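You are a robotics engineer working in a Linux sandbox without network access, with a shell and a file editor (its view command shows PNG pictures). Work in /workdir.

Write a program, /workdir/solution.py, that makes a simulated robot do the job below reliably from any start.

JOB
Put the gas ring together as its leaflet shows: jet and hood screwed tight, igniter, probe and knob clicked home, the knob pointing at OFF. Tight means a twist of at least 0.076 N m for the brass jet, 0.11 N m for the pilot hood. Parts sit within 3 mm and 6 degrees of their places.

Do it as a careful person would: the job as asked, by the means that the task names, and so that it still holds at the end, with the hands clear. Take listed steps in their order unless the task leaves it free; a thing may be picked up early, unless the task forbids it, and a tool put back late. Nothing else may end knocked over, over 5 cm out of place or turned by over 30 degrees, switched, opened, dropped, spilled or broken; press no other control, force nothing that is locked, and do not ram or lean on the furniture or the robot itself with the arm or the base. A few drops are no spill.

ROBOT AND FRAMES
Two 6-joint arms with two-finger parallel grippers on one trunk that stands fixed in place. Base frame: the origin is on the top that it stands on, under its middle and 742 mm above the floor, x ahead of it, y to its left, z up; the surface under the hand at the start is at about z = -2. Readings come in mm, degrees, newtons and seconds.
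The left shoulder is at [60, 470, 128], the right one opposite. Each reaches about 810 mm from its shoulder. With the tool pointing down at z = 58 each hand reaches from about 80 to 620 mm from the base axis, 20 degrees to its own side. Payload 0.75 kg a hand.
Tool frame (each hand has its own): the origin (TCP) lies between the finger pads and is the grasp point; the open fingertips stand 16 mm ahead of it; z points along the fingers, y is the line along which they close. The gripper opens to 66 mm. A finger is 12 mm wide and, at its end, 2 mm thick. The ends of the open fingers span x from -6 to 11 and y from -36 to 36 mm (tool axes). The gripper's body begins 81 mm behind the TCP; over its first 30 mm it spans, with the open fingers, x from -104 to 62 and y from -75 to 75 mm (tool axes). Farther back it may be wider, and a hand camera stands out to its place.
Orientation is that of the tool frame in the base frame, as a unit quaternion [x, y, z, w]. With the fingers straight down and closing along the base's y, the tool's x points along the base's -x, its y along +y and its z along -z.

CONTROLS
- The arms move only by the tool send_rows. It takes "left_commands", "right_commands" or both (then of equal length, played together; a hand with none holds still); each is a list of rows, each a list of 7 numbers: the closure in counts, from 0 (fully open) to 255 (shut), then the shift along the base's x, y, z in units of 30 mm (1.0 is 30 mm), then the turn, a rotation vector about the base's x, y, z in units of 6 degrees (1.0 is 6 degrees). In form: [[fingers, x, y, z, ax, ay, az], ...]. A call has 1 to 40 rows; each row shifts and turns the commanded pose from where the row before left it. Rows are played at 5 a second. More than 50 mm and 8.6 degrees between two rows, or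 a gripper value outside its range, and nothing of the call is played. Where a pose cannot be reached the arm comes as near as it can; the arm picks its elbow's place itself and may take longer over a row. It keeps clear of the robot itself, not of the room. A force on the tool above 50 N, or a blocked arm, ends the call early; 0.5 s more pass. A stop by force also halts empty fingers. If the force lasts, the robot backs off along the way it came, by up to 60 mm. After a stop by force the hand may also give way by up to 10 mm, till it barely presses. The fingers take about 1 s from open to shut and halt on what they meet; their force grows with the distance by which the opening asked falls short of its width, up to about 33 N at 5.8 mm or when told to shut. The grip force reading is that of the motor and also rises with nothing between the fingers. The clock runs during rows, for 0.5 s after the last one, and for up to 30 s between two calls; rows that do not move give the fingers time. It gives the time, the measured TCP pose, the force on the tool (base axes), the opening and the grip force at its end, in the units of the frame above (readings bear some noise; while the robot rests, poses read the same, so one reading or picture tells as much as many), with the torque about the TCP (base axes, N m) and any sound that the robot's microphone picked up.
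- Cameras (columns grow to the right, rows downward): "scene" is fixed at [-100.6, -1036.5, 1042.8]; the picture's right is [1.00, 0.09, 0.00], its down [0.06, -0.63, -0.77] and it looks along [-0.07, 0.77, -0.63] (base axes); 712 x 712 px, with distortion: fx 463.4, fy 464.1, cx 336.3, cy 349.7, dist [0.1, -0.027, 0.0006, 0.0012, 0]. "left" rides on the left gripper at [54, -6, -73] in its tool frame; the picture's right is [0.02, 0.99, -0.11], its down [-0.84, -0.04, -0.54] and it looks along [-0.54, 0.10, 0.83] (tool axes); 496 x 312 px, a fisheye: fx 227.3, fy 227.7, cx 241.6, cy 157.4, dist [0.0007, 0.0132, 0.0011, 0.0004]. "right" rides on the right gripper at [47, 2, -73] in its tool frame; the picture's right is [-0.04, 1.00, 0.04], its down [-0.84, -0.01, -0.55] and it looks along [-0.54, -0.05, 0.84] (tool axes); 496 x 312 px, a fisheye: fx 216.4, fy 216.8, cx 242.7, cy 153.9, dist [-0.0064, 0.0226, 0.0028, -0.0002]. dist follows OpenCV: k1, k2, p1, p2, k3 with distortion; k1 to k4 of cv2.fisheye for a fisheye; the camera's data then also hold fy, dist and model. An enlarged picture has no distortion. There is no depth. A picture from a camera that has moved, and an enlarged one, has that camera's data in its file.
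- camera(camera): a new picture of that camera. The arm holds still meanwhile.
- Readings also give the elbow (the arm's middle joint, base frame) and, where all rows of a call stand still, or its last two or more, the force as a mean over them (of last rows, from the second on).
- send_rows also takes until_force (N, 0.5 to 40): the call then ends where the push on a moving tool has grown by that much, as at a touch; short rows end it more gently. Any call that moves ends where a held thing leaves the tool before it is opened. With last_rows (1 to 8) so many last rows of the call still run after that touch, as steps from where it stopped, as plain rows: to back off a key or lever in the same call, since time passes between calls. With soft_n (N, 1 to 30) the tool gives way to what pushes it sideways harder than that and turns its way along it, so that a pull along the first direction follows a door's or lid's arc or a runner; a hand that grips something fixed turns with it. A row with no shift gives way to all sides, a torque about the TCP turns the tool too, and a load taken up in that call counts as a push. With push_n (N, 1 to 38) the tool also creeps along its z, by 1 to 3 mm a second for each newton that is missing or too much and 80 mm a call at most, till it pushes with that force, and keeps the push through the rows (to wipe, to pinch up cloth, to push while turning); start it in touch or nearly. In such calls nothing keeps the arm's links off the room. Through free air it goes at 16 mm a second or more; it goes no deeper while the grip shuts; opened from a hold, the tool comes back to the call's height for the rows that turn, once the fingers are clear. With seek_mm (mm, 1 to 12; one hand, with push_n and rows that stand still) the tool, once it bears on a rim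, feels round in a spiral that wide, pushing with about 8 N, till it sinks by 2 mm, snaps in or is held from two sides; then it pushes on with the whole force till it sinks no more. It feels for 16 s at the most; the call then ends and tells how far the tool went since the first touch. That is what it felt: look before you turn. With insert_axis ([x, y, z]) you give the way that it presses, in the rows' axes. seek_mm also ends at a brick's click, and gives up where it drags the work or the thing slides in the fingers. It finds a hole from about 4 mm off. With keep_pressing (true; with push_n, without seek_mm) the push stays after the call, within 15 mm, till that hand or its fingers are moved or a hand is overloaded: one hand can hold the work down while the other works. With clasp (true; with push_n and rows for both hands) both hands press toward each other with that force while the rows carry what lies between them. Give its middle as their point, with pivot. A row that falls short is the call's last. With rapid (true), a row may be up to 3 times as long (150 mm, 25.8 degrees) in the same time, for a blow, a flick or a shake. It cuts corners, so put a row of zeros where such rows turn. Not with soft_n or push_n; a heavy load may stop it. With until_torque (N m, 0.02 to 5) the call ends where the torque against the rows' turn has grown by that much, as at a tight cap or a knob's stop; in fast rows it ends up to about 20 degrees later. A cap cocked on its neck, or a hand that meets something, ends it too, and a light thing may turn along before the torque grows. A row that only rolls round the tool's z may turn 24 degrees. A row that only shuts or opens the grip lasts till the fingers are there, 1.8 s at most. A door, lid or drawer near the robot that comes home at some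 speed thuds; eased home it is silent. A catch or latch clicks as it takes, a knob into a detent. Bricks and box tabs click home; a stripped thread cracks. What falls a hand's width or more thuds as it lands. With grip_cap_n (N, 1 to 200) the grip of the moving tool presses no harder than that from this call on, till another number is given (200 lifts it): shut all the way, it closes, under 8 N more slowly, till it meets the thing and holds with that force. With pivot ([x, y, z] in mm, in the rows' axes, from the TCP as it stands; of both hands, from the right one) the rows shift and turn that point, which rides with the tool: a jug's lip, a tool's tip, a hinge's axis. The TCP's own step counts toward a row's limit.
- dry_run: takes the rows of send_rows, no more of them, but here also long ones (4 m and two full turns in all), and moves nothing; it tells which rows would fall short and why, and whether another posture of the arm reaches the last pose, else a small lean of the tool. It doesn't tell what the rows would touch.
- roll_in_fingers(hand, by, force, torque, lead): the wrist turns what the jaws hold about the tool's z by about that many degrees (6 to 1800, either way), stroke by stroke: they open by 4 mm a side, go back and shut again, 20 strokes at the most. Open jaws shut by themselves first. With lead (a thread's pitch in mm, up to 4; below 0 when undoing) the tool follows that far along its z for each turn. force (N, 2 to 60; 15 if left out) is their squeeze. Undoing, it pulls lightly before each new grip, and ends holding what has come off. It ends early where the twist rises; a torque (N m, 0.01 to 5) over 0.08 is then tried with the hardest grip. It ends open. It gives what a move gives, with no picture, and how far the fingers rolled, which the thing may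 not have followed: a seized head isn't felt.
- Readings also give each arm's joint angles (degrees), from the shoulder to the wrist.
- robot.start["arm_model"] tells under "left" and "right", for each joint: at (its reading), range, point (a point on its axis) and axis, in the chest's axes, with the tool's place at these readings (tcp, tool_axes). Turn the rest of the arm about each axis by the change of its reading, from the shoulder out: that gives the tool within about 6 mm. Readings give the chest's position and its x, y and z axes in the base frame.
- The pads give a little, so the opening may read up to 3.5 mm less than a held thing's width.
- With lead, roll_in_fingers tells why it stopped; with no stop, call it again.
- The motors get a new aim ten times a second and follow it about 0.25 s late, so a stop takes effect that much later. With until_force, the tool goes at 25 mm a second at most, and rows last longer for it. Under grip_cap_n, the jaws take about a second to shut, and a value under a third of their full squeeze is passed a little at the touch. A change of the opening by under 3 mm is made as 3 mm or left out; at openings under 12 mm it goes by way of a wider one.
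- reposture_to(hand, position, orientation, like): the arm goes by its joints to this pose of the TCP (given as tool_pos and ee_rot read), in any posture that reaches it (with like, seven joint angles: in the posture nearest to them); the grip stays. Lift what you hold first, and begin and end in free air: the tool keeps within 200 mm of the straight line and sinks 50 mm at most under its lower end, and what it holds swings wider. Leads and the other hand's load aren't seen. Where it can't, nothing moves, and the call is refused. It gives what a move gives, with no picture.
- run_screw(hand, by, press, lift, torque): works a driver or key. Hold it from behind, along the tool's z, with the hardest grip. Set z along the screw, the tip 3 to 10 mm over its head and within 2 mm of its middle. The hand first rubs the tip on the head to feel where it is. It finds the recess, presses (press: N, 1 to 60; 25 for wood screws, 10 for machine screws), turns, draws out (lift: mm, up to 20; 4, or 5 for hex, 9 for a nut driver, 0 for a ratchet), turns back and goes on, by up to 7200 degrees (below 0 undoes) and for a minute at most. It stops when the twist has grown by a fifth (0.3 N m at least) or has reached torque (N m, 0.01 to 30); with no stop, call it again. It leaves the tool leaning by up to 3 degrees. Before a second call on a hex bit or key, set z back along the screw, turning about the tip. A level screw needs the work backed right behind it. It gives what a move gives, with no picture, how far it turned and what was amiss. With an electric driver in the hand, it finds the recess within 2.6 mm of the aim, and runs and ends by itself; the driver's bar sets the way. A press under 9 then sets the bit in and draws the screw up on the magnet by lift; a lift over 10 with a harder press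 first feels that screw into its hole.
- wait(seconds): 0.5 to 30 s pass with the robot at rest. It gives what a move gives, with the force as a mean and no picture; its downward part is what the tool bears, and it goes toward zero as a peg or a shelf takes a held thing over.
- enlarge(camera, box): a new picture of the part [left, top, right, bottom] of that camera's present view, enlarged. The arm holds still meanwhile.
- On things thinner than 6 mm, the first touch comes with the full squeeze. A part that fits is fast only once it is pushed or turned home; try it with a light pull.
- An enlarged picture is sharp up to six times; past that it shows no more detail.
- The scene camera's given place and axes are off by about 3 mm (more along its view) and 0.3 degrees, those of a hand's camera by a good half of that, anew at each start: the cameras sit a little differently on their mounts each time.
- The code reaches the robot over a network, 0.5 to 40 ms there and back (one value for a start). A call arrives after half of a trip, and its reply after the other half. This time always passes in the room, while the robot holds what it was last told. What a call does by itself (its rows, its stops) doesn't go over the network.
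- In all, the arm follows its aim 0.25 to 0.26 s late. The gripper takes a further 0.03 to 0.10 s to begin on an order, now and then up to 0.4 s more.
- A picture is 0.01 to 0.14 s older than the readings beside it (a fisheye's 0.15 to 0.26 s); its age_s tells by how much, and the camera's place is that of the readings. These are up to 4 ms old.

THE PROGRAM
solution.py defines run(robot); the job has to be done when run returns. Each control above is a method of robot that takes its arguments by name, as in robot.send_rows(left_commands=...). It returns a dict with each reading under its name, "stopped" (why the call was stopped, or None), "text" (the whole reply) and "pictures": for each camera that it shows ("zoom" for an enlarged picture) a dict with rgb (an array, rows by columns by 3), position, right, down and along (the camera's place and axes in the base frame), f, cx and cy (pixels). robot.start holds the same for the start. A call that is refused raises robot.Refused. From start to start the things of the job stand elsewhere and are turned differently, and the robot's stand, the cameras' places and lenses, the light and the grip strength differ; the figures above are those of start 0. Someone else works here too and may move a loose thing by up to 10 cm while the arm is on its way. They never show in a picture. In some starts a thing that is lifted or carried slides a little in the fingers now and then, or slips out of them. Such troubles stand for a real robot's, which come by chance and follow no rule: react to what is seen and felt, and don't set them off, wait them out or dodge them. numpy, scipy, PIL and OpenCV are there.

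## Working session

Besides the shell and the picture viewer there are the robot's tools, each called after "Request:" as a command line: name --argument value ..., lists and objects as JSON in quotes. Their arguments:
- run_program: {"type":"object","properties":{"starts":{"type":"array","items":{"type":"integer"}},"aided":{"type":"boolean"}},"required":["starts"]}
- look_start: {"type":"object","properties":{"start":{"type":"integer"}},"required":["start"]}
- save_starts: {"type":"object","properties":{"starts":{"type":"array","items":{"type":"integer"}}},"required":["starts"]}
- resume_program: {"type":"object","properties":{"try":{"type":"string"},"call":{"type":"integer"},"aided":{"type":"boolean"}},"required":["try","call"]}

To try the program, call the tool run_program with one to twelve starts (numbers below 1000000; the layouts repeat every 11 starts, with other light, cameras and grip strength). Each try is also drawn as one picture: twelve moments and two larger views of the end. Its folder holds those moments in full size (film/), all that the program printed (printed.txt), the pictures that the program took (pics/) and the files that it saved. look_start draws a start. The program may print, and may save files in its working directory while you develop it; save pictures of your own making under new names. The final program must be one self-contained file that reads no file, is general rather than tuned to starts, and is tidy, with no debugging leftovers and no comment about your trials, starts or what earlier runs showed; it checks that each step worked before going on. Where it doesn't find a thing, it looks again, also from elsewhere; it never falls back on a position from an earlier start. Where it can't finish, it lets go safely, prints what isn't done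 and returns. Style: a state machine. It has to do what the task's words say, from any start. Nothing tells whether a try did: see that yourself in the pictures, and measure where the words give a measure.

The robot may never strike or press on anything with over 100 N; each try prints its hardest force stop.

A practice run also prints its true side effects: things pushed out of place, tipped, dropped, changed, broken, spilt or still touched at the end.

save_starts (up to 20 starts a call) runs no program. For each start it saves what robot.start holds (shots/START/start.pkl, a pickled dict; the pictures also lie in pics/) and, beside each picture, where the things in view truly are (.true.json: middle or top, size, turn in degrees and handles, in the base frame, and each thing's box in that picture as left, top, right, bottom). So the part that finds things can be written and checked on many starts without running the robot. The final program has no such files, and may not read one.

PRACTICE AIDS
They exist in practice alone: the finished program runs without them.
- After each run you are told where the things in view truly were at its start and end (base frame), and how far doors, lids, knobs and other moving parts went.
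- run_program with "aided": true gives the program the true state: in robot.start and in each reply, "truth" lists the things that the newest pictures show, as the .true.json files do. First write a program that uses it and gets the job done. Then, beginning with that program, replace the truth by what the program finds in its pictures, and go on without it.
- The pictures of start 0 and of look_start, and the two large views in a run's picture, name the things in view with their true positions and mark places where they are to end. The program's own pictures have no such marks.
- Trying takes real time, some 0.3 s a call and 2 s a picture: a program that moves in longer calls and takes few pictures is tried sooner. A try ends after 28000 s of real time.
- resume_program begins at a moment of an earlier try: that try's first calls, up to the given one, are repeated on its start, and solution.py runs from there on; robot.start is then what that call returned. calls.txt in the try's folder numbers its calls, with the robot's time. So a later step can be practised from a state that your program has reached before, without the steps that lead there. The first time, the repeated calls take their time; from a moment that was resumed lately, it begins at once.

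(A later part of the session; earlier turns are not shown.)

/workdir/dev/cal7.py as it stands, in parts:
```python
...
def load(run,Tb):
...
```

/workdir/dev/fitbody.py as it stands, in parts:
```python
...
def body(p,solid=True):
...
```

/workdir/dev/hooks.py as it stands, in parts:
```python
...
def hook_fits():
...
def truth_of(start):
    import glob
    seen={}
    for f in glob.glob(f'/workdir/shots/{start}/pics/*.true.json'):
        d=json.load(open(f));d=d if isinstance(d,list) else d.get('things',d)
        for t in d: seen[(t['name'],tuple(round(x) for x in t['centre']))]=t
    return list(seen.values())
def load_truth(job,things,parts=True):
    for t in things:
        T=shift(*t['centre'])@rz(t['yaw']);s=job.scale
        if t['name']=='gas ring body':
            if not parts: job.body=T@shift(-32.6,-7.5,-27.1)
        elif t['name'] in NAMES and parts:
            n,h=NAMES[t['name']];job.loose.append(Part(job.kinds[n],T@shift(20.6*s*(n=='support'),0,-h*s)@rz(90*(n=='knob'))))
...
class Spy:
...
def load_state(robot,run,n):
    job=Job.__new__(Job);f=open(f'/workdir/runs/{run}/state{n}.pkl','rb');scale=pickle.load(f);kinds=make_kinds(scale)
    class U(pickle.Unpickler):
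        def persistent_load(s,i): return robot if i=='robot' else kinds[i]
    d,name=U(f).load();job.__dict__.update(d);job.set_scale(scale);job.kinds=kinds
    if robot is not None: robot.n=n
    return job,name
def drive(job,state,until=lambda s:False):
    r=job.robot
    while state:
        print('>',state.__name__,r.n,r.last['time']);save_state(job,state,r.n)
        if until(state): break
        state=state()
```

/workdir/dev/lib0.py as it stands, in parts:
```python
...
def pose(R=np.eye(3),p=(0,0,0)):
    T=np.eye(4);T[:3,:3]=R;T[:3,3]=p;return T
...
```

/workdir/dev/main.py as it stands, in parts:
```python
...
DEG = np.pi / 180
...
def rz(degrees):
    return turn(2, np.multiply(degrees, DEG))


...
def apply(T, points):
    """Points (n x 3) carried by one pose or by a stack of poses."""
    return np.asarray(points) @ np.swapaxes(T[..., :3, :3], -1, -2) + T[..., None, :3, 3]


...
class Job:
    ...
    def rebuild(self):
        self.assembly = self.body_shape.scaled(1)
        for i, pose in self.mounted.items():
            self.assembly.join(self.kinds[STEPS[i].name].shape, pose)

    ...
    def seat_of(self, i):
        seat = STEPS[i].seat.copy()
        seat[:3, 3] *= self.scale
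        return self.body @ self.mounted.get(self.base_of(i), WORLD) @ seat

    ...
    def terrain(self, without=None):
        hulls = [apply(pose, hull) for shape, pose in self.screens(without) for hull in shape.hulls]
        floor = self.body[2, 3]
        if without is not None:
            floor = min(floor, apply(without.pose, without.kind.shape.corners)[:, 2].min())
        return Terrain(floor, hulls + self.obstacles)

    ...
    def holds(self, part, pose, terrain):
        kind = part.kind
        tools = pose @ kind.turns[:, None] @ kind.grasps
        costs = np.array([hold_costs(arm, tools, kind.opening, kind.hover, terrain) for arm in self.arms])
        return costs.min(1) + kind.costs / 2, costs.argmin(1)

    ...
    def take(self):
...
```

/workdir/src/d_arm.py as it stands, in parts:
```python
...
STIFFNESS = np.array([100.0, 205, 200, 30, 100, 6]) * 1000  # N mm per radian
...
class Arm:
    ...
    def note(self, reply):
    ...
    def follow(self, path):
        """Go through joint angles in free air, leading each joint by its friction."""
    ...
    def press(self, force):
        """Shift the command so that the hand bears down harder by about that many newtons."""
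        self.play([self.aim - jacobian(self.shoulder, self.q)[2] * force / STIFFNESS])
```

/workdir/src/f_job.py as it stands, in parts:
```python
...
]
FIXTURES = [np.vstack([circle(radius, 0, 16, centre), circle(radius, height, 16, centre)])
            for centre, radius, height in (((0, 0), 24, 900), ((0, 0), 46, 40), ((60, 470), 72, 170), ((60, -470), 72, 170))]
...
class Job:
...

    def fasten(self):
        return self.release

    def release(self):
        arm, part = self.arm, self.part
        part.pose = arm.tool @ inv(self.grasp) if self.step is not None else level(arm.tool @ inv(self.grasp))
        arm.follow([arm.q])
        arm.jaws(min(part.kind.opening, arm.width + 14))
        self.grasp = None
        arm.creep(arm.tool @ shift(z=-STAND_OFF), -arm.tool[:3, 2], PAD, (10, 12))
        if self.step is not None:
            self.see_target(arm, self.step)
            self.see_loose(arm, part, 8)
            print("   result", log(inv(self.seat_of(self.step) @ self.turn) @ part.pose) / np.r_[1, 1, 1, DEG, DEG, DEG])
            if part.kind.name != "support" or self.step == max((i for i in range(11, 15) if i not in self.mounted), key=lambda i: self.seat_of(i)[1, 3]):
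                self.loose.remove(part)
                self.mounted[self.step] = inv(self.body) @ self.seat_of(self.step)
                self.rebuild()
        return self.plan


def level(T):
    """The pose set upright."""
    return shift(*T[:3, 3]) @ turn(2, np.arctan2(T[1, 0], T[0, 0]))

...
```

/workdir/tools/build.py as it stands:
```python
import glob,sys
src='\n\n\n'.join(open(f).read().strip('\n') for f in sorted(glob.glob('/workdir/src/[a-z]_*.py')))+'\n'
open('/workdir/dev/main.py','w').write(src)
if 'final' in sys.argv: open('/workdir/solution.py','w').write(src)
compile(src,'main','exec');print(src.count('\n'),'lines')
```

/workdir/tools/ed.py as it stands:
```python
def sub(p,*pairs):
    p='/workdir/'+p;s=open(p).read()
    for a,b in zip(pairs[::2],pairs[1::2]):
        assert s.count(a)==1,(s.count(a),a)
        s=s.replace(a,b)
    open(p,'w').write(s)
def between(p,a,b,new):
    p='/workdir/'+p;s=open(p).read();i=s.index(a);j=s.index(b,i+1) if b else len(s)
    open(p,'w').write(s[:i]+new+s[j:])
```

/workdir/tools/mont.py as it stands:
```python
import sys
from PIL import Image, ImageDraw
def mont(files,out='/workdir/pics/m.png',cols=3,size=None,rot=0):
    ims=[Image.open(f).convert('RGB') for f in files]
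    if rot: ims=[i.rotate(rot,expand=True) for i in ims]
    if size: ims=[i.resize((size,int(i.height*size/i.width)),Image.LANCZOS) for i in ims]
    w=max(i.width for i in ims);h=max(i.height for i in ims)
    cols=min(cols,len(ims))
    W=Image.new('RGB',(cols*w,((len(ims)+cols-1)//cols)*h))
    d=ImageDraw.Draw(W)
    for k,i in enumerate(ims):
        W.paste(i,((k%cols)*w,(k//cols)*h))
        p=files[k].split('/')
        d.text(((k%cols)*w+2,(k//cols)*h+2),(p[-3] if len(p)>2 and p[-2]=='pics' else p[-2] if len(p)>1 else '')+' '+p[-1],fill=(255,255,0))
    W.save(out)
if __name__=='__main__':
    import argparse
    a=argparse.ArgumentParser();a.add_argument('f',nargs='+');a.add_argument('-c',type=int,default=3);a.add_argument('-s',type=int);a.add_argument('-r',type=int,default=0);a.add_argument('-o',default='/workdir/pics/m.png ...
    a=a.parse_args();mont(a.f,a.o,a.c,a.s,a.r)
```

Request:
resume_program --try "017_start0" --call 81

```text
start 0: the program ran to its end; ended at 242 s after 92 calls; force stops 0; side effects: none; picture: runs/019_start0/film.png
truly, at the start (base frame, mm): gas ring body middle [250.0, 175.0, 25.0], turned -174.0 degrees; air collar middle [467.0, 501.0, 17.0], turned -120.0 degrees; burner dish middle [293.0, 440.0, 10.0], turned 9.0 degrees; burner cross middle [438.0, 374.0, 20.0], turned -86.0 degrees; burner head middle [425.0, 232.0, 7.0], turned 129.0 degrees; burner head middle [564.0, 435.0, 7.0], turned 26.0 degrees; burner head middle [127.0, -34.0, 7.0], turned -96.0 degrees; burner head middle [445.0, 92.0, 7.0], turned -91.0 degrees; pan support middle [343.0, -123.0, 49.0], turned -74.0 degrees; pan support middle [388.0, -110.0, 49.0], turned -74.0 degrees; pan support middle [433.0, -97.0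, 49.0], turned -74.0 degrees; pan support middle [477.0, -84.0, 49.0], turned -74.0 degrees; brass jet middle [214.0, -37.0, 6.0], turned 117.0 degrees; pilot hood middle [456.0, 181.0, 5.0], turned -119.0 degrees; spark igniter middle [401.0, -210.0, 33.0], turned -13.0 degrees; flame probe middle [464.0, -195.0, 33.0], turned -4.0 degrees
truly, at the end (base frame, mm): gas ring body middle [251.0, 175.0, 25.0], turned -174.0 degrees; air collar middle [467.0, 501.0, 17.0], turned -120.0 degrees; burner dish middle [293.0, 440.0, 10.0], turned 9.0 degrees; burner cross middle [438.0, 374.0, 20.0], turned -86.0 degrees; burner head middle [425.0, 232.0, 7.0], turned 129.0 degrees; burner head middle [564.0, 435.0, 7.0], turned 26.0 degrees; burner head middle [127.0, -34.0, 7.0], turned -96.0 degrees; burner head middle [445.0, 92.0, 7.0], turned -91.0 degrees; pan support middle [343.0, -123.0, 49.0], turned -74.0 degrees; pan support middle [388.0, -110.0, 49.0], turned -74.0 degrees; pan support middle [433.0, -97.0, 49.0], turned -74.0 degrees; pan support middle [477.0, -84.0, 49.0], turned -74.0 degrees; brass jet middle [282.0, 186.0, 52.0], turned -172.0 degrees; pilot hood middle [456.0, 181.0, 5.0], turned -119.0 degrees; spark igniter middle [401.0, -210.0, 33.0], turned -13.0 degrees; gas knob middle [494.0, 41.0, 9.0], turned -114.0 degrees
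#1   body 0.73 [ 0.29  0.05 -0.04 -0.01  0.   -0.07]
#2   loose 0.65 [ 1.1   0.07 -0.54  0.13  0.23 -0.5 ]
   result [ -0.57  -0.16  -1.25  -0.09  -0.17 168.6 ]
```

```bash
cd /workdir && cat $(ls -d runs/* | tail -1)/log.txt | cut -c1-160
```

```text
173.7 -0.0 [-0.37  0.97  4.48] [-1.2  1.3  8.7] [0.27 0.16 0.  ] 16.1 33.2
back [0.13 1.73 1.99]
-122.9 0.6 [0.7  1.08 1.89] [-2.7  3.3  3.3] [-0.18  0.03  0.03] 15.9 32.8
-98.9 0.5 [0.96 0.83 1.88] [-0.3 -1.6 11.5] [0.07 0.21 0.05] 15.9 33.4
-74.9 0.5 [1.1  0.35 1.77] [-0.8  2.  13.3] [0.01 0.13 0.06] 15.9 32.9
-50.9 0.5 [ 1.09 -0.18  1.67] [-4.9  5.  13.2] [-0.12  0.03  0.07] 15.9 33.2
-26.7 0.3 [ 0.81 -0.65  1.58] [ 2.5 -2.3 12.4] [0.27 0.23 0.07] 15.9 33.3
-2.4 0.1 [ 0.28 -0.81  1.38] [-2.4  5.4  2.8] [-0.04  0.03 -0.01] 15.9 33.0
21.6 0.1 [-0.15 -0.97  1.28] [-2.6  2.7  1.7] [0.25 0.13 0.02] 15.9 33.2
45.8 -0.1 [-0.48 -1.05  1.38] [-1.8  3.1  2. ] [0.3  0.15 0.  ] 15.9 33.3
69.8 -0.2 [-0.95 -0.77  1.29] [1.3 2.  1.6] [0.2  0.24 0.07] 15.9 32.3
93.4 0.3 [-1.2  -0.25  1.18] [-5.2  6.   4.3] [-0.19 -0.02  0.02] 15.9 32.9
117.5 0.2 [-1.23  0.2   1.09] [-0.5  0.7  0.7] [0.05 0.14 0.07] 15.9 33.3
141.5 0.1 [-1.34  0.49  0.89] [-0.2  0.2  1.4] [0.21 0.19 0.04] 15.9 32.6
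165.3 0.3 [-0.99  0.93  0.8 ] [ 2.1 -1.6  0.2] [0.07 0.18 0.03] 15.9 33.2
back [0.36 0.7  0.88]
-130.5 0.1 [0.42 0.43 0.78] [-1.3  1.4  0.1] [0.05 0.03 0.04] 16.1 33.2
-107.0 0.6 [0.43 0.32 0.68] [-0.3  2.1  3.2] [0.25 0.25 0.05] 16.1 32.8
-82.9 0.6 [0.43 0.17 0.67] [-1.7  4.5  0.1] [-0.14 -0.16  0.02] 16.1 33.0
-58.8 0.4 [ 0.38 -0.04  0.57] [-0.2  0.7  1. ] [-0.09 -0.11  0.03] 16.1 33.2
-34.7 0.4 [ 0.29 -0.1   0.47] [-2.9  3.5  1.7] [-0.12 -0.11  0.  ] 16.1 32.9
-10.7 0.3 [ 0.18 -0.28  0.37] [0.1 1.3 1.2] [0.03 0.08 0.02] 16.1 33.0
13.7 -0.1 [-0.02 -0.21  0.37] [0.5 0.5 0.2] [0.18 0.13 0.01] 16.1 33.2
37.8 -0.1 [-0.44 -0.14  0.27] [-2.1  2.4  0.3] [-0.12 -0.16  0.01] 15.9 32.6
61.8 -0.1 [-0.59 -0.09  0.28] [-0.2  0.3  0.5] [0.19 0.12 0.02] 15.9 32.5
85.9 -0.2 [-0.72  0.04  0.28] [ 0.  -0.1 -0.5] [ 0.31  0.16 -0.02] 15.9 33.1
110.0 -0.3 [-0.78  0.29  0.18] [2.1 0.  0.9] [0.28 0.19 0.04] 15.9 32.9
133.8 -0.1 [-0.7   0.57  0.08] [ 0.2 -0.4  0.4] [ 0.27  0.07 -0.01] 15.9 33.1
157.4 0.3 [-0.57  0.72  0.08] [ 1.4 -1.4 -0.2] [0.04 0.11 0.08] 15.9 33.4
back [ 1.03  0.3  -0.03]
-138.4 0.1 [ 0.16 -0.06 -0.04] [-0.6 -0.4  0.2] [ 0.18  0.22 -0.01] 16.1 32.6
-115.1 0.8 [ 0.01 -0.03 -0.03] [ 2.2 -1.6  2.9] [0.2  0.22 0.04] 16.1 32.8
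-90.7 0.3 [-0.09 -0.14 -0.13] [ 2.5 -1.6  0.4] [0.21 0.19 0.07] 16.1 33.7
-66.7 0.4 [-0.1  -0.06 -0.13] [ 0.5 -0.5  0.3] [0.18 0.12 0.02] 16.1 33.3
-42.5 0.2 [-0.19 -0.02 -0.23] [ 2.1 -1.6 -0.2] [0.22 0.1  0.02] 16.1 33.4
-18.3 -0.0 [-0.25  0.12 -0.33] [-0.5  1.  -0.2] [0.14 0.1  0.01] 16.1 32.7
5.7 -0.0 [-0.26  0.13 -0.32] [0.  1.1 0.6] [0.12 0.06 0.01] 16.1 32.9
29.7 -0.0 [-0.24  0.19 -0.42] [ 0.7 -2.6  2. ] [0.17 0.22 0.01] 16.1 33.1
53.5 0.1 [-0.32  0.15 -0.32] [-1.2  0.3  1.4] [0.   0.12 0.07] 16.1 33.1
77.8 -0.1 [-0.34  0.27 -0.32] [ 0.7 -0.7 -0.1] [ 0.02 -0.03 -0.02] 16.1 32.8
102.0 -0.3 [-0.25  0.27 -0.42] [-1.7  2.3 -0.3] [-0.02 -0.11  0.  ] 16.1 33.1
126.1 -0.4 [-0.17  0.28 -0.42] [-1.   1.  -0.1] [ 0.01 -0.12  0.  ] 16.1 33.1
149.7 -0.1 [-0.11  0.25 -0.62] [ 0.8 -2.6  4.5] [0.23 0.22 0.05] 16.1 33.2
173.3 0.4 [-0.03  0.14 -0.63] [ 1.8 -0.7  0. ] [0.07 0.16 0.07] 16.1 32.9
back [ 0.42  0.31 -0.24]
-122.6 0.3 [ 0.05  0.07 -0.24] [ 1.7 -0.4 -0.1] [0.1  0.19 0.06] 16.2 33.1
-98.6 0.3 [-0.04 -0.04 -0.34] [ 0.3  1.2 -0.5] [0.17 0.12 0.  ] 16.2 33.2
-74.9 0.5 [-0.05 -0.06 -0.34] [ 2.  -0.9 -0.9] [0.12 0.24 0.08] 16.2 32.8
-51.8 1.4 [ 0.19 -0.2  -0.44] [-0.7  2.   0.1] [-0.07 -0.15  0.25] 16.3 32.8
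-49.4 1.0 [-0.13 -0.15 -0.44] [ 2.3 -3.1  6.2] [0.24 0.15 0.23] 16.5 33.5
-47.5 1.2 [-0.14 -0.15 -0.44] [-0.2  1.1  1.1] [0.   0.04 0.27] 16.5 33.4
-45.7 1.4 [-0.15 -0.16 -0.44] [ 1.2 -0.2  0.4] [0.14 0.09 0.24] 16.5 33.3
-43.5 1.2 [-0.27 -0.15 -0.44] [ 0.6 -0.6  2.2] [0.17 0.2  0.24] 16.5 32.9
-41.0 0.7 [-0.18 -0.2  -0.44] [-1.2  1.8  2.1] [-0.1  -0.18  0.12] 16.5 33.0
-39.2 0.9 [-0.17 -0.21 -0.44] [-1.7  3.5 -0.4] [-0.07  0.06  0.22] 16.5 32.5
-37.0 0.7 [-0.18 -0.21 -0.44] [-0.4  0.9  1.8] [-0.12 -0.15  0.13] 16.3 32.6
-35.4 1.1 [-0.22 -0.21 -0.44] [0.4 1.7 1.7] [0.12 0.12 0.13] 16.3 33.1
-32.6 0.2 [-0.37 -0.07 -0.54] [ 2.  -2.4  3.9] [0.07 0.09 0.11] 16.2 33.3
-31.2 0.8 [-0.31 -0.08 -0.53] [ 1.  -0.5  2.1] [0.01 0.01 0.04] 16.1 32.6
-28.9 0.5 [-0.11 -0.24 -0.54] [-1.2  3.6  0. ] [-0.17 -0.18  0.05] 16.1 33.4
-27.5 1.1 [-0.04 -0.39 -0.55] [0.  1.3 4.4] [-0.19 -0.05  0.12] 15.9 32.9
-25.4 1.1 [-0.02 -0.34 -0.54] [-0.5  1.2  2. ] [-0.15 -0.01  0.24] 15.9 32.6
-23.8 1.4 [ 0.07 -0.38 -0.54] [-1.6  1.5  3.6] [-0.12 -0.08  0.27] 15.9 32.9
-21.5 1.2 [ 0.27 -0.48 -0.64] [-2.5  3.3  6.5] [-0.05 -0.13  0.3 ] 16.1 32.5
-19.9 1.5 [ 0.46 -0.53 -0.75] [ 0.2 -0.5  9.7] [ 0.12 -0.15  0.32] 15.9 33.3
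#1   body 0.73 [ 0.29  0.05 -0.04 -0.01  0.   -0.07]
#2   loose 0.65 [ 1.1   0.07 -0.54  0.13  0.23 -0.5 ]
   result [ -0.57  -0.16  -1.25  -0.09  -0.17 168.6 ]
```

```bash
cd /workdir
cat > /tmp/e.py <<'E'
import sys; sys.path.insert(0,'/workdir/tools')
from ed import *
sub('src/d_arm.py','''force / STIFFNESS])
''','''force / STIFFNESS])

    def unload(self):
        for _ in range(6):
            if self.force[2] < 5.5:
                break
            self.press(0.7 * (2 - self.force[2]))
''')
between('src/f_job.py','    def fasten(','    def release','''    def fasten(self):
        arm, name = self.arm, self.part.kind.name
        foot = inv(self.grasp)[:3, 3]
        if name in TWISTS:
            arm.press(-3)
            for _ in range(4):
                reply = self.robot.roll_in_fingers(hand=arm.side, by=720, force=22, torque=1.6 * TWISTS[name], lead=1.2)
                arm.note(reply)
                arm.aim = arm.q
                print("   rolled", apply(inv(self.target) @ arm.tool, [foot])[0], arm.q[5] / DEG, arm.force)
                if reply["stopped"]:
                    break
        elif name in CLICKS:
            for _ in range(14):
                if "snap" in arm.sounds or "click" in arm.sounds or arm.force[2] > 32:
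                    break
                arm.press(3)
                print("   press", apply(inv(self.target) @ arm.tool, [foot])[0], arm.force)
        arm.sounds = []
        arm.unload()
        print("   unloaded", apply(inv(self.target) @ arm.tool, [foot])[0], arm.force)
        return self.release

''')
sub('src/f_job.py','''        arm.follow([arm.q])
''','','''FIXTURES =''','''TWISTS = {"jet": 0.076, "hood": 0.11}  # N m
CLICKS = ("igniter", "probe", "knob")
FIXTURES =''')
E
python3 /tmp/e.py && python3 tools/build.py
cat > dev/exp2.py <<'E'
import sys; sys.path.insert(0,'/workdir/dev')
from hooks import *
@quiet
def run(robot):
    hook_fits();robot=Spy(robot);job,name=load_state(robot,'017_start0',81)
    drive(job,getattr(job,name))
E
cp dev/exp2.py solution.py
```

```text
1128 lines
```

Request:
resume_program --try "017_start0" --call 81

```text
start 0: the program ran to its end; ended at 748 s after 535 calls; force stops 1, the hardest at 50 N; side effects: gas ring leaflet is still touched; picture: runs/020_start0/film.png
truly, at the start (base frame, mm): gas ring body middle [250.0, 175.0, 25.0], turned -174.0 degrees; air collar middle [467.0, 501.0, 17.0], turned -120.0 degrees; burner dish middle [293.0, 440.0, 10.0], turned 9.0 degrees; burner cross middle [438.0, 374.0, 20.0], turned -86.0 degrees; burner head middle [425.0, 232.0, 7.0], turned 129.0 degrees; burner head middle [564.0, 435.0, 7.0], turned 26.0 degrees; burner head middle [127.0, -34.0, 7.0], turned -96.0 degrees; burner head middle [445.0, 92.0, 7.0], turned -91.0 degrees; pan support middle [343.0, -123.0, 49.0], turned -74.0 degrees; pan support middle [388.0, -110.0, 49.0], turned -74.0 degrees; pan support middle [433.0, -97.0, 49.0], turned -74.0 degrees; pan support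 middle [477.0, -84.0, 49.0], turned -74.0 degrees; brass jet middle [214.0, -37.0, 6.0], turned 117.0 degrees; pilot hood middle [456.0, 181.0, 5.0], turned -119.0 degrees; spark igniter middle [401.0, -210.0, 33.0], turned -13.0 degrees; flame probe middle [464.0, -195.0, 33.0], turned -4.0 degrees
truly, at the end (base frame, mm): gas ring body middle [250.0, 175.0, 25.0], turned -174.0 degrees; air collar middle [282.0, 187.0, 54.0], turned 97.0 degrees; burner dish middle [283.0, 187.0, 41.0], turned -57.0 degrees; burner cross middle [282.0, 186.0, 85.0], turned -83.0 degrees; burner head middle [320.0, 192.0, 93.0], turned 134.0 degrees; burner head middle [564.0, 435.0, 7.0], turned 26.0 degrees; burner head middle [277.0, 224.0, 93.0], turned -80.0 degrees; burner head middle [245.0, 182.0, 93.0], turned -18.0 degrees; pan support middle [343.0, -123.0, 49.0], turned -74.0 degrees; pan support middle [388.0, -110.0, 49.0], turned -74.0 degrees; pan support middle [433.0, -97.0, 49.0], turned -74.0 degrees; pan support middle [477.0, -84.0, 49.0], turned -74.0 degrees; brass jet middle [282.0, 187.0, 52.0], turned 173.0 degrees; pilot hood middle [456.0, 181.0, 5.0], turned -119.0 degrees; flame probe middle [258.0, 206.0, 65.0], turned 2.0 degrees; gas knob middle [494.0, 41.0, 9.0], turned -114.0 degrees
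  File "/workdir/dev/main.py", line 640, in play
    raise Trouble(f"the {self.side} arm was stopped: {reply['stopped']}")
main.Trouble: the left arm was stopped: stopped in row 13 (left hand): the force on the tool passed its limit at 50 N (the readings are from after the stop); the commanded pose is now the measured one
```

```bash
cd /workdir; cat $(ls -d runs/* | tail -1)/log.txt | cut -c1-180 | grep -v '^> \(app\|take\|seat\|rel\|fas\)' | sed 's/np.float64//g; s/  */ /g'
```

```text
 [83 roll_in_fingers] ['fingers rolled: 418.0', 'strokes: 6']
 rolled [-0.98 0.8 2.98] 152.3918900584355 [ 0. -1. 0.9]
 [84 roll_in_fingers] ['fingers rolled: 480.0', 'strokes: 7']
 rolled [-0.19 0.2 2.36] 160.06825285183433 [ 1.3 -1.9 0.2]
 [85 roll_in_fingers] ['fingers rolled: 176.0', 'strokes: 4', 'stopped: the twist at the wrist rose to the torque asked for']
 rolled [ 0.3 -0.7 1.86] -24.327477964991147 [ 1.7 -2.3 0.4]
 unloaded [ 0.3 -0.7 1.86] [ 1.7 -2.3 0.4]
#1 body 0.71 [ 0.72 -0.63 -0.12 -0.02 0.01 0.04]
#2 loose 0.64 [ -0.38 -0.49 -1.27 -0.05 -0.13 -11.35]
 result [ 0.17 0.11 0.7 0.35 -0.73 162.87]
> plan 94 293.7
PLAN igniter [(9.2), (5.0), (5.0), (5.0)] right None lean 0
#3 loose 0.7 [ 4.62 2.13 0.66 -0.02 -0.05 -0.01]
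#4 loose 0.68 [-0.07 -0.22 0.23 -0.01 -0.06 0.02]
 at part 0.4 [-1.15 0.03 -0.4 -0.16 0.09 0.28]
#5 held 0.62 10.0 [-0.34 -0.2 0.19 -0.64 0.31 -0. ]
> carry 118 315.2
#6 held 0.6 10.0 [ 0.16 0.02 -0.27 0.2 -0.15 -0. ]
 entry [-0.18 -0.2 1.35] [ 0.01 -0.26 0.07] [0.3 3. 2.6]
 down 0.5 [0.54 1.35 0.45] [ 1.5 7.9 11.7] []
> plan 139 334.2
PLAN igniter [(0.0)] left 1 lean 0
#7 loose 0.71 [-0.21 0.64 0.45 0.03 -0.07 -0.04]
#8 loose 0.68 [-0.3 -0.26 0.33 -0.01 -0.07 0.04]
 at part -0.6 [ 0.2 -0.13 0.57 0.2 -0.12 -0.02]
#9 held 0.62 10.0 [-0.53 0.06 0.32 -0.12 -0.15 0. ]
> carry 164 359.1
#10 held 0.64 10.0 [-0.15 -0.01 0.42 0.19 0.5 0. ]
#11 body 0.75 [-0.27 0.01 0.15 -0.02 0. 0.02]
 entry [ 1.28 -0.39 6.24] [0.03 0.21 0.06] [ 2.5 -1. 3.6]
 down 4.6 [0.05 0.53 4.55] [ 0.2 1.8 12.2] []
 press [0.03 0.28 0.15] [-0.1 0.9 6.7]
 press [0.01 0.34 0.06] [ 2.5 -1.8 12.8]
 press [0.17 0.45 0.06] [ 1.1 -2.6 15.7]
 [180 send_rows] ['heard: snap']
 press [-0.4 0.39 -0.94] [ 5.1 -5.3 15.5]
 unloaded [-0.36 0.43 -0.95] [-0.6 3.2 2.7]
#12 body 0.69 [-0.16 -0.12 0.02 0. 0.01 -0.02]
#13 loose 0.59 [ 0.51 -0.35 -0.18 -0.2 -0.09 7.24]
 result [ 0.76 0.16 -1.16 0.03 -0.14 7.34]
> plan 191 383.4
PLAN probe [(8.6), (5.4), (5.4), (5.4)] right None lean 0
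#14 loose 0.74 [ 5.33 1.99 0.54 0.09 -0.05 0.02]
#15 loose 0.73 [-0.12 0.28 0.42 0.05 -0.02 -0. ]
 at part -0.4 [ 0.38 -0.1 0.36 0.02 0.2 0.07]
#16 held 0.68 10.0 [-0.31 -0.1 0.05 0.31 0. 0.01]
> carry 215 407.4
#17 held 0.69 10.2 [-0.04 -0.08 0.17 -0.14 0.05 0. ]
 entry [-1.02 -0.34 2.5 ] [ 0.04 -0. 0.16] [ 1.2 -1.4 3.1]
 down 0.2 [-0.24 2.21 0.16] [ 0.3 1.4 11.8] []
> plan 233 424.4
PLAN probe [(0.4)] left 2 lean 0
#18 loose 0.73 [-0.03 0.94 0.32 -0. -0.03 -0. ]
#19 loose 0.7 [-0.04 -0.2 0.16 -0.01 -0.03 -0.01]
 at part -0.3 [ 0.62 0.85 0.26 -0.12 -0.12 -0.13]
#20 held 0.71 10.2 [-0.25 0.1 0.32 0.69 0.14 -0.01]
> carry 256 448.2
#21 held 0.7 10.2 [-0.17 0.03 0.29 -0.22 0.28 0. ]
#22 body 0.75 [ 0.2 0.49 -0.16 -0. -0. 0.01]
 entry [ 0.1 -0.06 4.9 ] [-0.16 0.01 -0.22] [-1.4 0.7 3.5]
 down 3.0 [-0.75 0.07 2.99] [-1. 1.4 12.8] []
 press [-0.88 -0.04 1.5 ] [ 1.2 -1.2 11. ]
 [275 send_rows] ['heard: snap']
 press [-0.89 -0.25 -1.02] [ 3. -1.7 9.9]
 unloaded [-0.78 -0.16 -1.02] [ 1.4 -1.6 5.1]
#23 body 0.72 [-0.26 0.02 -0.22 -0. 0.01 -0.07]
#24 loose 0.41 [ 0.38 -0.1 -1.24 0.36 -0.11 3.37]
 result [ 0.82 0.19 -2.04 0.44 -0.22 3.68]
> plan 286 471.6
PLAN collar [(3.0)] left 3 lean 0
#25 loose 0.76 [-3.36 1.03 1.15 -0.04 -0.03 -0.12]
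#26 loose 0.77 [-0.38 0.13 -0.19 0.03 0.03 0.04]
 at part -0.8 [ 0.72 -1.3 0.75 0.08 0.18 -0.03]
#27 held 0.74 32.4 [-0.11 0.06 -0.3 -0.04 0.03 -0.18]
> carry 309 493.4
#28 held 0.74 32.4 [-0. -0.03 0.01 -0.03 0.04 -0.05]
#29 body 0.79 [-0. -0.38 0.1 0.02 -0. 0.12]
 entry [ 0.27 -0.19 9.95] [-0.01 0.01 -0.19] [ 1.9 -2.5 9.7]
 down 10.0 [ 0.27 -0.19 9.95] [ 1.9 -2.5 9.7] []
#30 held 0.72 32.4 [-0.03 0.03 0. -0.03 -0.03 0.01]
#31 body 0.8 [0.33 0.08 0.17 0.02 0. 0.01]
 entry [0.13 0.53 9.38] [-0.06 0.13 -0.22] [ 0.6 -2. 4.3]
 down 0.3 [-0.62 0.72 0.28] [ 0.7 0.3 11.1] []
 unloaded [-0.61 0.82 0.28] [-5.4 6.8 -1.4]
#32 body 0.63 [-0.33 0.27 0.18 -0.06 0.07 -0.03]
#33 loose 0.72 [-0.1 0.05 0.3 0.02 -0.05 0.17]
 result [-0.65 -0.23 0.41 0.06 0.08 -0. ]
> plan 363 539.4
PLAN dish [(0.0)] left 4 lean 0
#34 loose 0.8 [ 2.43 -0.03 1.18 0.11 0.09 -4.64]
#35 loose 0.68 [ 0.03 0.22 0.1 0.01 -0.05 -6.27]
 at part -0.7 [ 1.05 -0.43 0.68 0.1 -0.16 -0.07]
#36 held 0.79 2.1 [-0.57 -0.74 0.86 -0. 0. 0.36]
> carry 385 559.0
#37 held 0.81 2.1 [-0.06 0.19 0.33 0.93 -0.97 -0.02]
#38 body 0.59 [-0.39 -0.06 -0.19 0.03 -0.04 0.79]
 entry [0.03 0.01 5.57] [-0.07 0. 0.02] [ 0.5 -1.3 1. ]
 down -0.1 [-0.7 0.01 -0.14] [ 0.4 -1.2 12. ] []
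 unloaded [-0.57 -0.13 -0.14] [-2.3 5.1 1.9]
#39 body 0.63 [ 0.37 -0.45 -0.3 0.04 0.07 -0.84]
#40 loose 0.82 [-0.95 -0.74 1. 0.18 0.31 6.09]
 result [-0.4 0.08 1.15 0.12 0.09 7.06]
> plan 419 585.6
PLAN cross [(1.5)] left 5 lean 0
#41 loose 0.68 [-2.15 3.17 3.38 -0.11 0.02 0.36]
#42 loose 0.66 [ 0.29 -0.09 0.35 -0.09 -0.21 -0.04]
 at part -0.5 [ 0.31 0.65 0.52 0.02 -0.19 0.3 ]
#43 held 0.66 16.1 [-0.05 0.02 -0.08 -0.33 -0.18 -0.29]
> carry 441 604.2
#44 held 0.67 16.1 [ 0.01 -0.01 2.19 0.19 -0.47 -1.1 ]
#45 body 0.64 [-0.17 0.19 0.12 -0.09 0.07 0.03]
#46 base 0.6 [ 0.12 0.59 -0. 0.01 0.01 0.03]
 entry [-0.13 -0.29 9.36] [ 0.04 -0.14 0.3 ] [ 1.1 -0.9 2.5]
 down 3.3 [-0.88 0.45 3.28] [ 1.5 -1.7 13.3] []
 unloaded [-0.87 0.55 3.28] [-1.2 5.6 3.3]
#47 body 0.52 [ 0.02 -0.1 0.1 -0.04 0.15 -0.05]
#48 base 0.35 [ 0.17 -0.1 0.01 0.01 0.01 0.17]
#49 loose 0.68 [-0.06 -0.53 -0.08 -0.43 -0.04 -0.05]
 result [ 0.69 0.53 3.08 -0.13 -0.21 0.14]
> plan 467 624.6
PLAN head [(1.5)] left 9 lean 0
#50 loose 0.58 [-1.28 4.87 0.12 0.13 -0.04 0.05]
#51 loose 0.55 [ 0.32 0.1 -0.28 0.03 -0.21 -3.69]
 at part -2.1 [ 0.89 0.36 2.11 0.04 0.12 -0.05]
#52 held 0.53 25.9 [-0.24 0.2 -0.11 -0.09 -0.12 0. ]
> carry 489 642.3
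#53 held 0.4 25.8 [-1.53 0.2 1.05 -0.19 -3.69 -0.01]
#54 body 0.68 [-0.17 -0.07 0.08 0.02 -0.18 0.18]
#55 base 0.53 [-0.47 1.16 -0.17 -0.01 -0.01 -0.06]
 entry [ 0.09 -0.07 7.49] [-0.24 -0.04 -0.07] [ 2. -1.6 2.8]
 down -0.8 [-1.32 -0.39 -0.83] [ 1.2 -0.3 10.3] []
 unloaded [-1.35 -0.29 -0.93] [0. 1.4 4.5]
#56 body 0.58 [ 0.31 0.02 0.06 0.06 0.14 -0.1 ]
#57 base 0.46 [ 0.05 0.25 0.23 0.19 0.04 -0.6 ]
#58 loose 0.12 [ 1.25 -1.12 -0.03 0.23 0.05 5.17]
 result [ 0.73 0.15 -1.13 0.62 0.04 5.8 ]
> plan 515 663.3
PLAN head [(0.4)] left 8 lean 0
#59 loose 0.56 [-0.6 -3.76 0.59 -0.14 -0.01 -0.08]
#60 loose 0.53 [ 0.14 0.06 -0.1 -0.06 0.02 0.21]
 at part 0.2 [ 0.18 -0.49 -0.16 -0.08 -0.19 0.08]
#61 held 0.48 26.6 [-0.05 0.1 0.1 -0. -0.46 -0.02]
> carry 537 682.4
#62 held 0.47 26.6 [-0.67 0.07 0.58 -0.21 -0.93 0. ]
#63 body 0.58 [-0.13 0.04 0.32 -0.01 -0.02 -0.05]
#64 base 0.52 [ 0.33 -2.01 -0.04 0.01 -0.09 0.14]
 entry [ 0.37 -0.36 8.01] [-0.16 -0.26 0.03] [ 1.1 -1.3 4.5]
 down -3.5 [-2.17 0.9 -3.47] [ 3.7 -1.6 8.8] []
 unloaded [-2.2 0.57 -3.68] [0.6 0.9 2.9]
#65 body 0.6 [-0.05 0.18 -0.34 -0.1 -0.03 0.03]
#66 base 0.42 [ 0.4 0.33 -0.04 -0.05 -0.06 0.63]
#67 loose 0.18 [ 3.45 5.13 0.37 -0.07 -0.23 2.74]
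 result [ 1.76 3.17 -2.98 -0.48 0.52 2.36]
> plan 569 705.4
PLAN head [(0.4)] left 6 lean 0
#68 loose 0.55 [-1.81 4.54 0.59 0.17 -0.14 -0.68]
#69 loose 0.51 [-0.05 0.01 -0.03 0.25 -0.12 0.13]
 at part -0.5 [-0.02 0.1 0.51 0.08 -0.18 -0.11]
#70 held 0.52 25.9 [-1.49 -0. 0.1 -0.05 0.03 0.01]
> carry 592 725.8
#71 held 0.47 25.9 [-0.28 0.05 0.26 -0.27 -1.33 -0. ]
#72 body 0.66 [-0.15 -0.12 -0.44 -0.01 -0.04 0. ]
#73 base 0.56 [-1.18 0.01 -0.08 0.01 -0.01 -0.69]
 entry [-0.08 0.51 6.62] [-0.1 0.1 -0.22] [ 1.9 -2.1 2.4]
 down 1.7 [0.04 0.87 1.66] [ 0.1 -0.6 10.1] []
 unloaded [0.04 0.92 1.65] [-0.9 1.9 4.1]
#74 body 0.57 [ 0.31 0.12 0.17 0.07 0.05 -0. ]
#75 base 0.39 [ 0.83 0.28 -0.04 -0.01 0.02 -1.47]
#76 loose 0.18 [ 0.54 0.13 -0.25 0.34 -0.27 1.93]
 result [ 2.26 -0.57 1.29 0.02 -0.74 3.56]
> plan 615 744.3
PLAN head [(0.4)] left 7 lean 0
 [616 send_rows] ['stops so far: 1, the hardest at 50 N', 'stopped in row 13 (left hand): the force on the tool passed its limit at 50 N (the readings are from after the stop)
Traceback (most recent call last):
 File "/workdir/dev/hooks.py", line 71, in run
 try: f(robot)
 ~^^^^^^^
 File "solution.py", line 6, in run
 drive(job,getattr(job,name))
 ~~~~~^^^^^^^^^^^^^^^^^^^^^^^
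 File "/workdir/dev/hooks.py", line 95, in drive
 state=state()
 File "/workdir/dev/main.py", line 1033, in approach
 self.travel(arm, part.pose @ self.intent @ shift(z=-STAND_OFF))
 ~~~~~~~~~~~^^^^^^^^^^^^^^^^^^^^^^^^^^^^^^^^^^^^^^^^^^^^^^^^^^^^
 File "/workdir/dev/main.py", line 903, in travel
 arm.follow(find_path(arm, goal, self.terrain(), np.zeros((0, 3))))
 ~~~~~~~~~~^^^^^^^^^^^^^^^^^^^^^^^^^^^^^^^^^^^^^^^^^^^^^^^^^^^^^^^^
 File "/workdir/dev/main.py", line 659, in follow
 self.play(aims + aims[-1:])
 ~~~~~~~~~^^^^^^^^^^^^^^^^^^
 File "/workdir/dev/main.py", line 640, in play
 raise Trouble(f"the {self.side} arm was stopped: {reply['stopped']}")
main.Trouble: the left arm was stopped: stopped in row 13 (left hand): the force on the tool passed its limit at 50 N (the readings are from after the stop); the commanded pose is 
```

```bash
cd /workdir && python3 tools/mont.py runs/020_start0/fit0{24,29,36,38,40,44,46,49,53,55,64,76}.jpg -c 4 -s 480
```

```text
(no output)
```

View /workdir/pics/m.png

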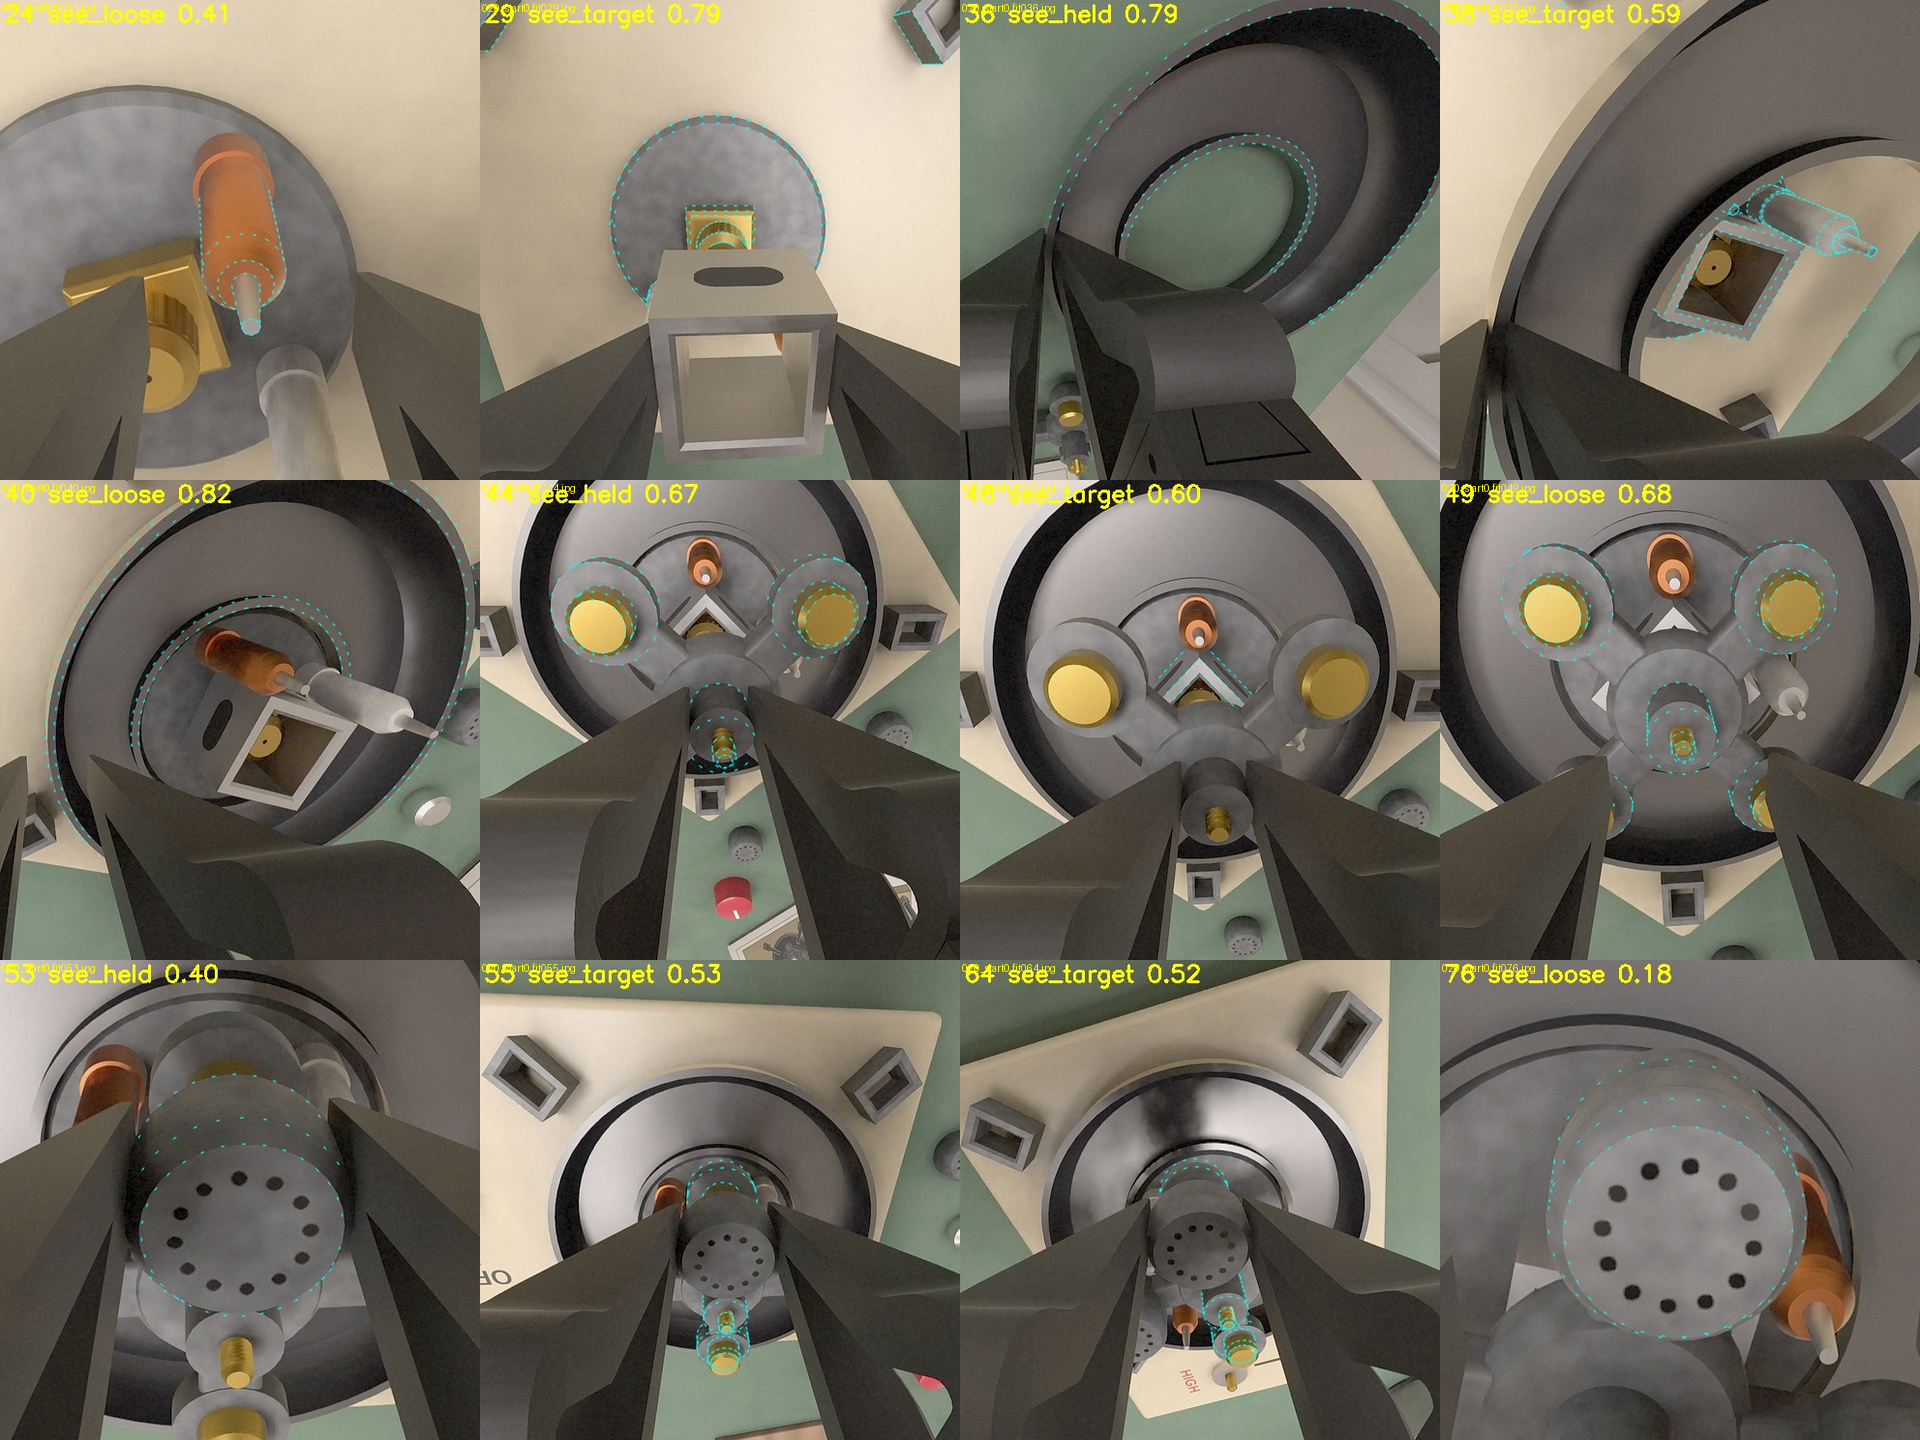

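View /workdir/runs/020_start0/film.png

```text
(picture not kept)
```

```bash
cd /workdir
cat > dev/t.py <<'E'
from hooks import *
class Fake:
    def __init__(s,n): s.start=pickle.load(open(f'/workdir/shots/{n}/start.pkl','rb'))
for n in range(11):
    job=Job(Fake(n));tr=truth_of(n)+truth_of(n+11) if n<9 else truth_of(n)
    u={}
    for t in tr: u.setdefault((t['name'],round(t['centre'][0]/15),round(t['centre'][1]/15)),t)
    tr=truth_of(n)
    load_truth(job,tr,False);load_truth(job,tr)
    S=[p for p in job.loose if p.kind.name=='support'];job.loose=S
    for i in range(11): job.mounted[i]=inv(job.body)@job.seat_of(i)
    job.rebuild()
    print(n,'body',job.body[:2,3].round(),round(np.arctan2(job.body[1,0],job.body[0,0])/DEG),'rack',[p.pose[:2,3].round().tolist() for p in S[::3]],round(np.arctan2(S[0].pose[1,0],S[0].pose[0,0])/DEG))
    for p in S[::3]:
        te=job.terrain(p);take=job.holds(p,p.pose,te)[0];flip=job.holds(p,p.pose@rz(180),te)[0]
        F=np.array([[job.holds(p,job.seat_of(i)@rz(a),te)[0] for i in range(11,15)] for a in (0,180)])
        print('   take',take.min(1),'L',(take+F[0])[:,0].min(1),'R',(take+F[0])[:,1].min(1),'Rflip',(take+F[1])[:,1].min(1))
    print('   leftfinish',F[0][:,0].min(1))
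E
cd dev && time python3 t.py | sed 's/  */ /g'
```

```text
0 body [282. 186.] -174 rack [[349.0, -143.0], [483.0, -104.0]] -74
 take [4.77 0.4 ] L [8.24 8.33 8.24 8.54] R [2.65 9.35 inf inf] Rflip [2.65 inf inf inf]
 take [10.04 0.88] L [inf inf inf inf] R [2.65 inf inf inf] Rflip [inf inf inf inf]
 leftfinish [0. 0. 0. 0.]
1 body [ 84. 228.] 8 rack [[333.0, -20.0], [480.0, -19.0]] -90
 take [0.48 0. ] L [0.58 0.58 0.58 0.58] R [ inf inf 3.87 8.81] Rflip [ inf inf 8.81 inf]
 take [2.66 1.77] L [4.59 4.59 4.59 4.59] R [ inf inf 4.27 inf] Rflip [inf inf inf inf]
 leftfinish [0. 0. 0. 0.]
2 body [252. 63.] 87 rack [[331.0, -163.0], [472.0, -162.0]] -90
 take [4.44 0.4 ] L [8. 7.34 8.26 7.34] R [4.76 0.4 0.4 4.5 ] Rflip [4.85 0.4 0.4 4.63]
 take [inf 0.4] L [inf inf inf inf] R [inf 0.4 0.4 inf] Rflip [4.85 0.4 0.4 4.63]
 leftfinish [0. 0. 0.24 0. ]
3 body [221. 144.] 84 rack [[310.0, -109.0], [437.0, -89.0]] 21
 take [inf 0.4] L [inf inf inf inf] R [ inf 4.22 5.47 inf] Rflip [ inf 1.62 2.84 inf]
 take [4.41 0. ] L [7.36 7.31 inf 7.31] R [ inf 1.62 2.47 inf] Rflip [inf 2.2 inf inf]
 leftfinish [0. 0. 0. 0.]
4 body [257. 130.] 169 rack [[269.0, -103.0], [414.0, -110.0]] -93
 take [1.53 0.4 ] L [2.65 4.55 2.65 2.65] R [0.96 2.15 inf inf] Rflip [1.36 2.45 inf inf]
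 take [4.82 0. ] L [7.73 inf 7.73 7.96] R [0.96 2.15 inf inf] Rflip [0.96 2.05 inf inf]
 leftfinish [0. 0. 0. 0.]
5 body [317. 157.] -85 rack [[326.0, -141.0], [463.0, -159.0]] -97
 take [4.41 0.4 ] L [8.96 7.31 7.6 7.31] R [9.79 inf inf 2.3 ] Rflip [ inf inf 11.41 2.2 ]
 take [inf 0.4] L [inf inf inf inf] R [inf inf inf 2.3] Rflip [inf inf inf 2.2]
 leftfinish [0. 0. 0. 0.]
6 body [318. 92.] -103 rack [[301.0, -203.0], [442.0, -210.0]] -93
 take [7.13 0.4 ] L [inf inf inf inf] R [2.38 inf inf 0.49] Rflip [ 2.3 inf 11.1 0.46]
 take [inf 0.4] L [inf inf inf inf] R [2.38 inf inf 0.49] Rflip [2.3 inf inf 0.46]
 leftfinish [0.66 0. 0. 0. ]
7 body [228. 175.] -96 rack [[294.0, -160.0], [438.0, -166.0]] -92
 take [3.5 0. ] L [7.2 5.44 5.44 5.44] R [5.9 inf inf 3.75] Rflip [7.8 inf inf 4.15]
 take [inf 0.4] L [inf inf inf inf] R [5.9 inf inf 3.75] Rflip [ inf inf inf 4.15]
 leftfinish [0. 0. 0. 0.]
8 body [263. 72.] -178 rack [[287.0, -191.0], [432.0, -173.0]] -83
 take [5.25 0. ] L [8.15 8.85 8.15 8.71] R [0. 0.42 7.31 7.52] Rflip [0. 0.4 5.81 6.08]
 take [inf 0.] L [inf inf inf inf] R [0.02 0.42 8.36 8.57] Rflip [0. 0.4 5.81 6.08]
 leftfinish [0. 0.09 0. 0. ]
9 body [273. 161.] -175 rack [[306.0, -151.0], [450.0, -143.0]] -87
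 take [2.88 0.4 ] L [4.82 5.2 4.82 4.82] R [1. 8.94 inf inf] Rflip [ 1.37 inf inf 11.43]
 take [inf 0.4] L [inf inf inf inf] R [1.4 inf inf inf] Rflip [1.37 inf inf inf]
 leftfinish [0. 0. 0. 0.]
10 body [296. 168.] -83 rack [[353.0, -103.0], [502.0, -98.0]] -88
 take [2.33 0. ] L [4.97 4.27 4.27 4.27] R [9.81 inf inf 2.19] Rflip [ inf inf 11.76 2.07]
 take [ inf 0.85] L [inf inf inf inf] R [ inf inf inf 2.42] Rflip [inf inf inf inf]
 leftfinish [0. 0. 0. 0.]
real	0m3.563s
user	0m2.843s
sys	0m0.176s
```

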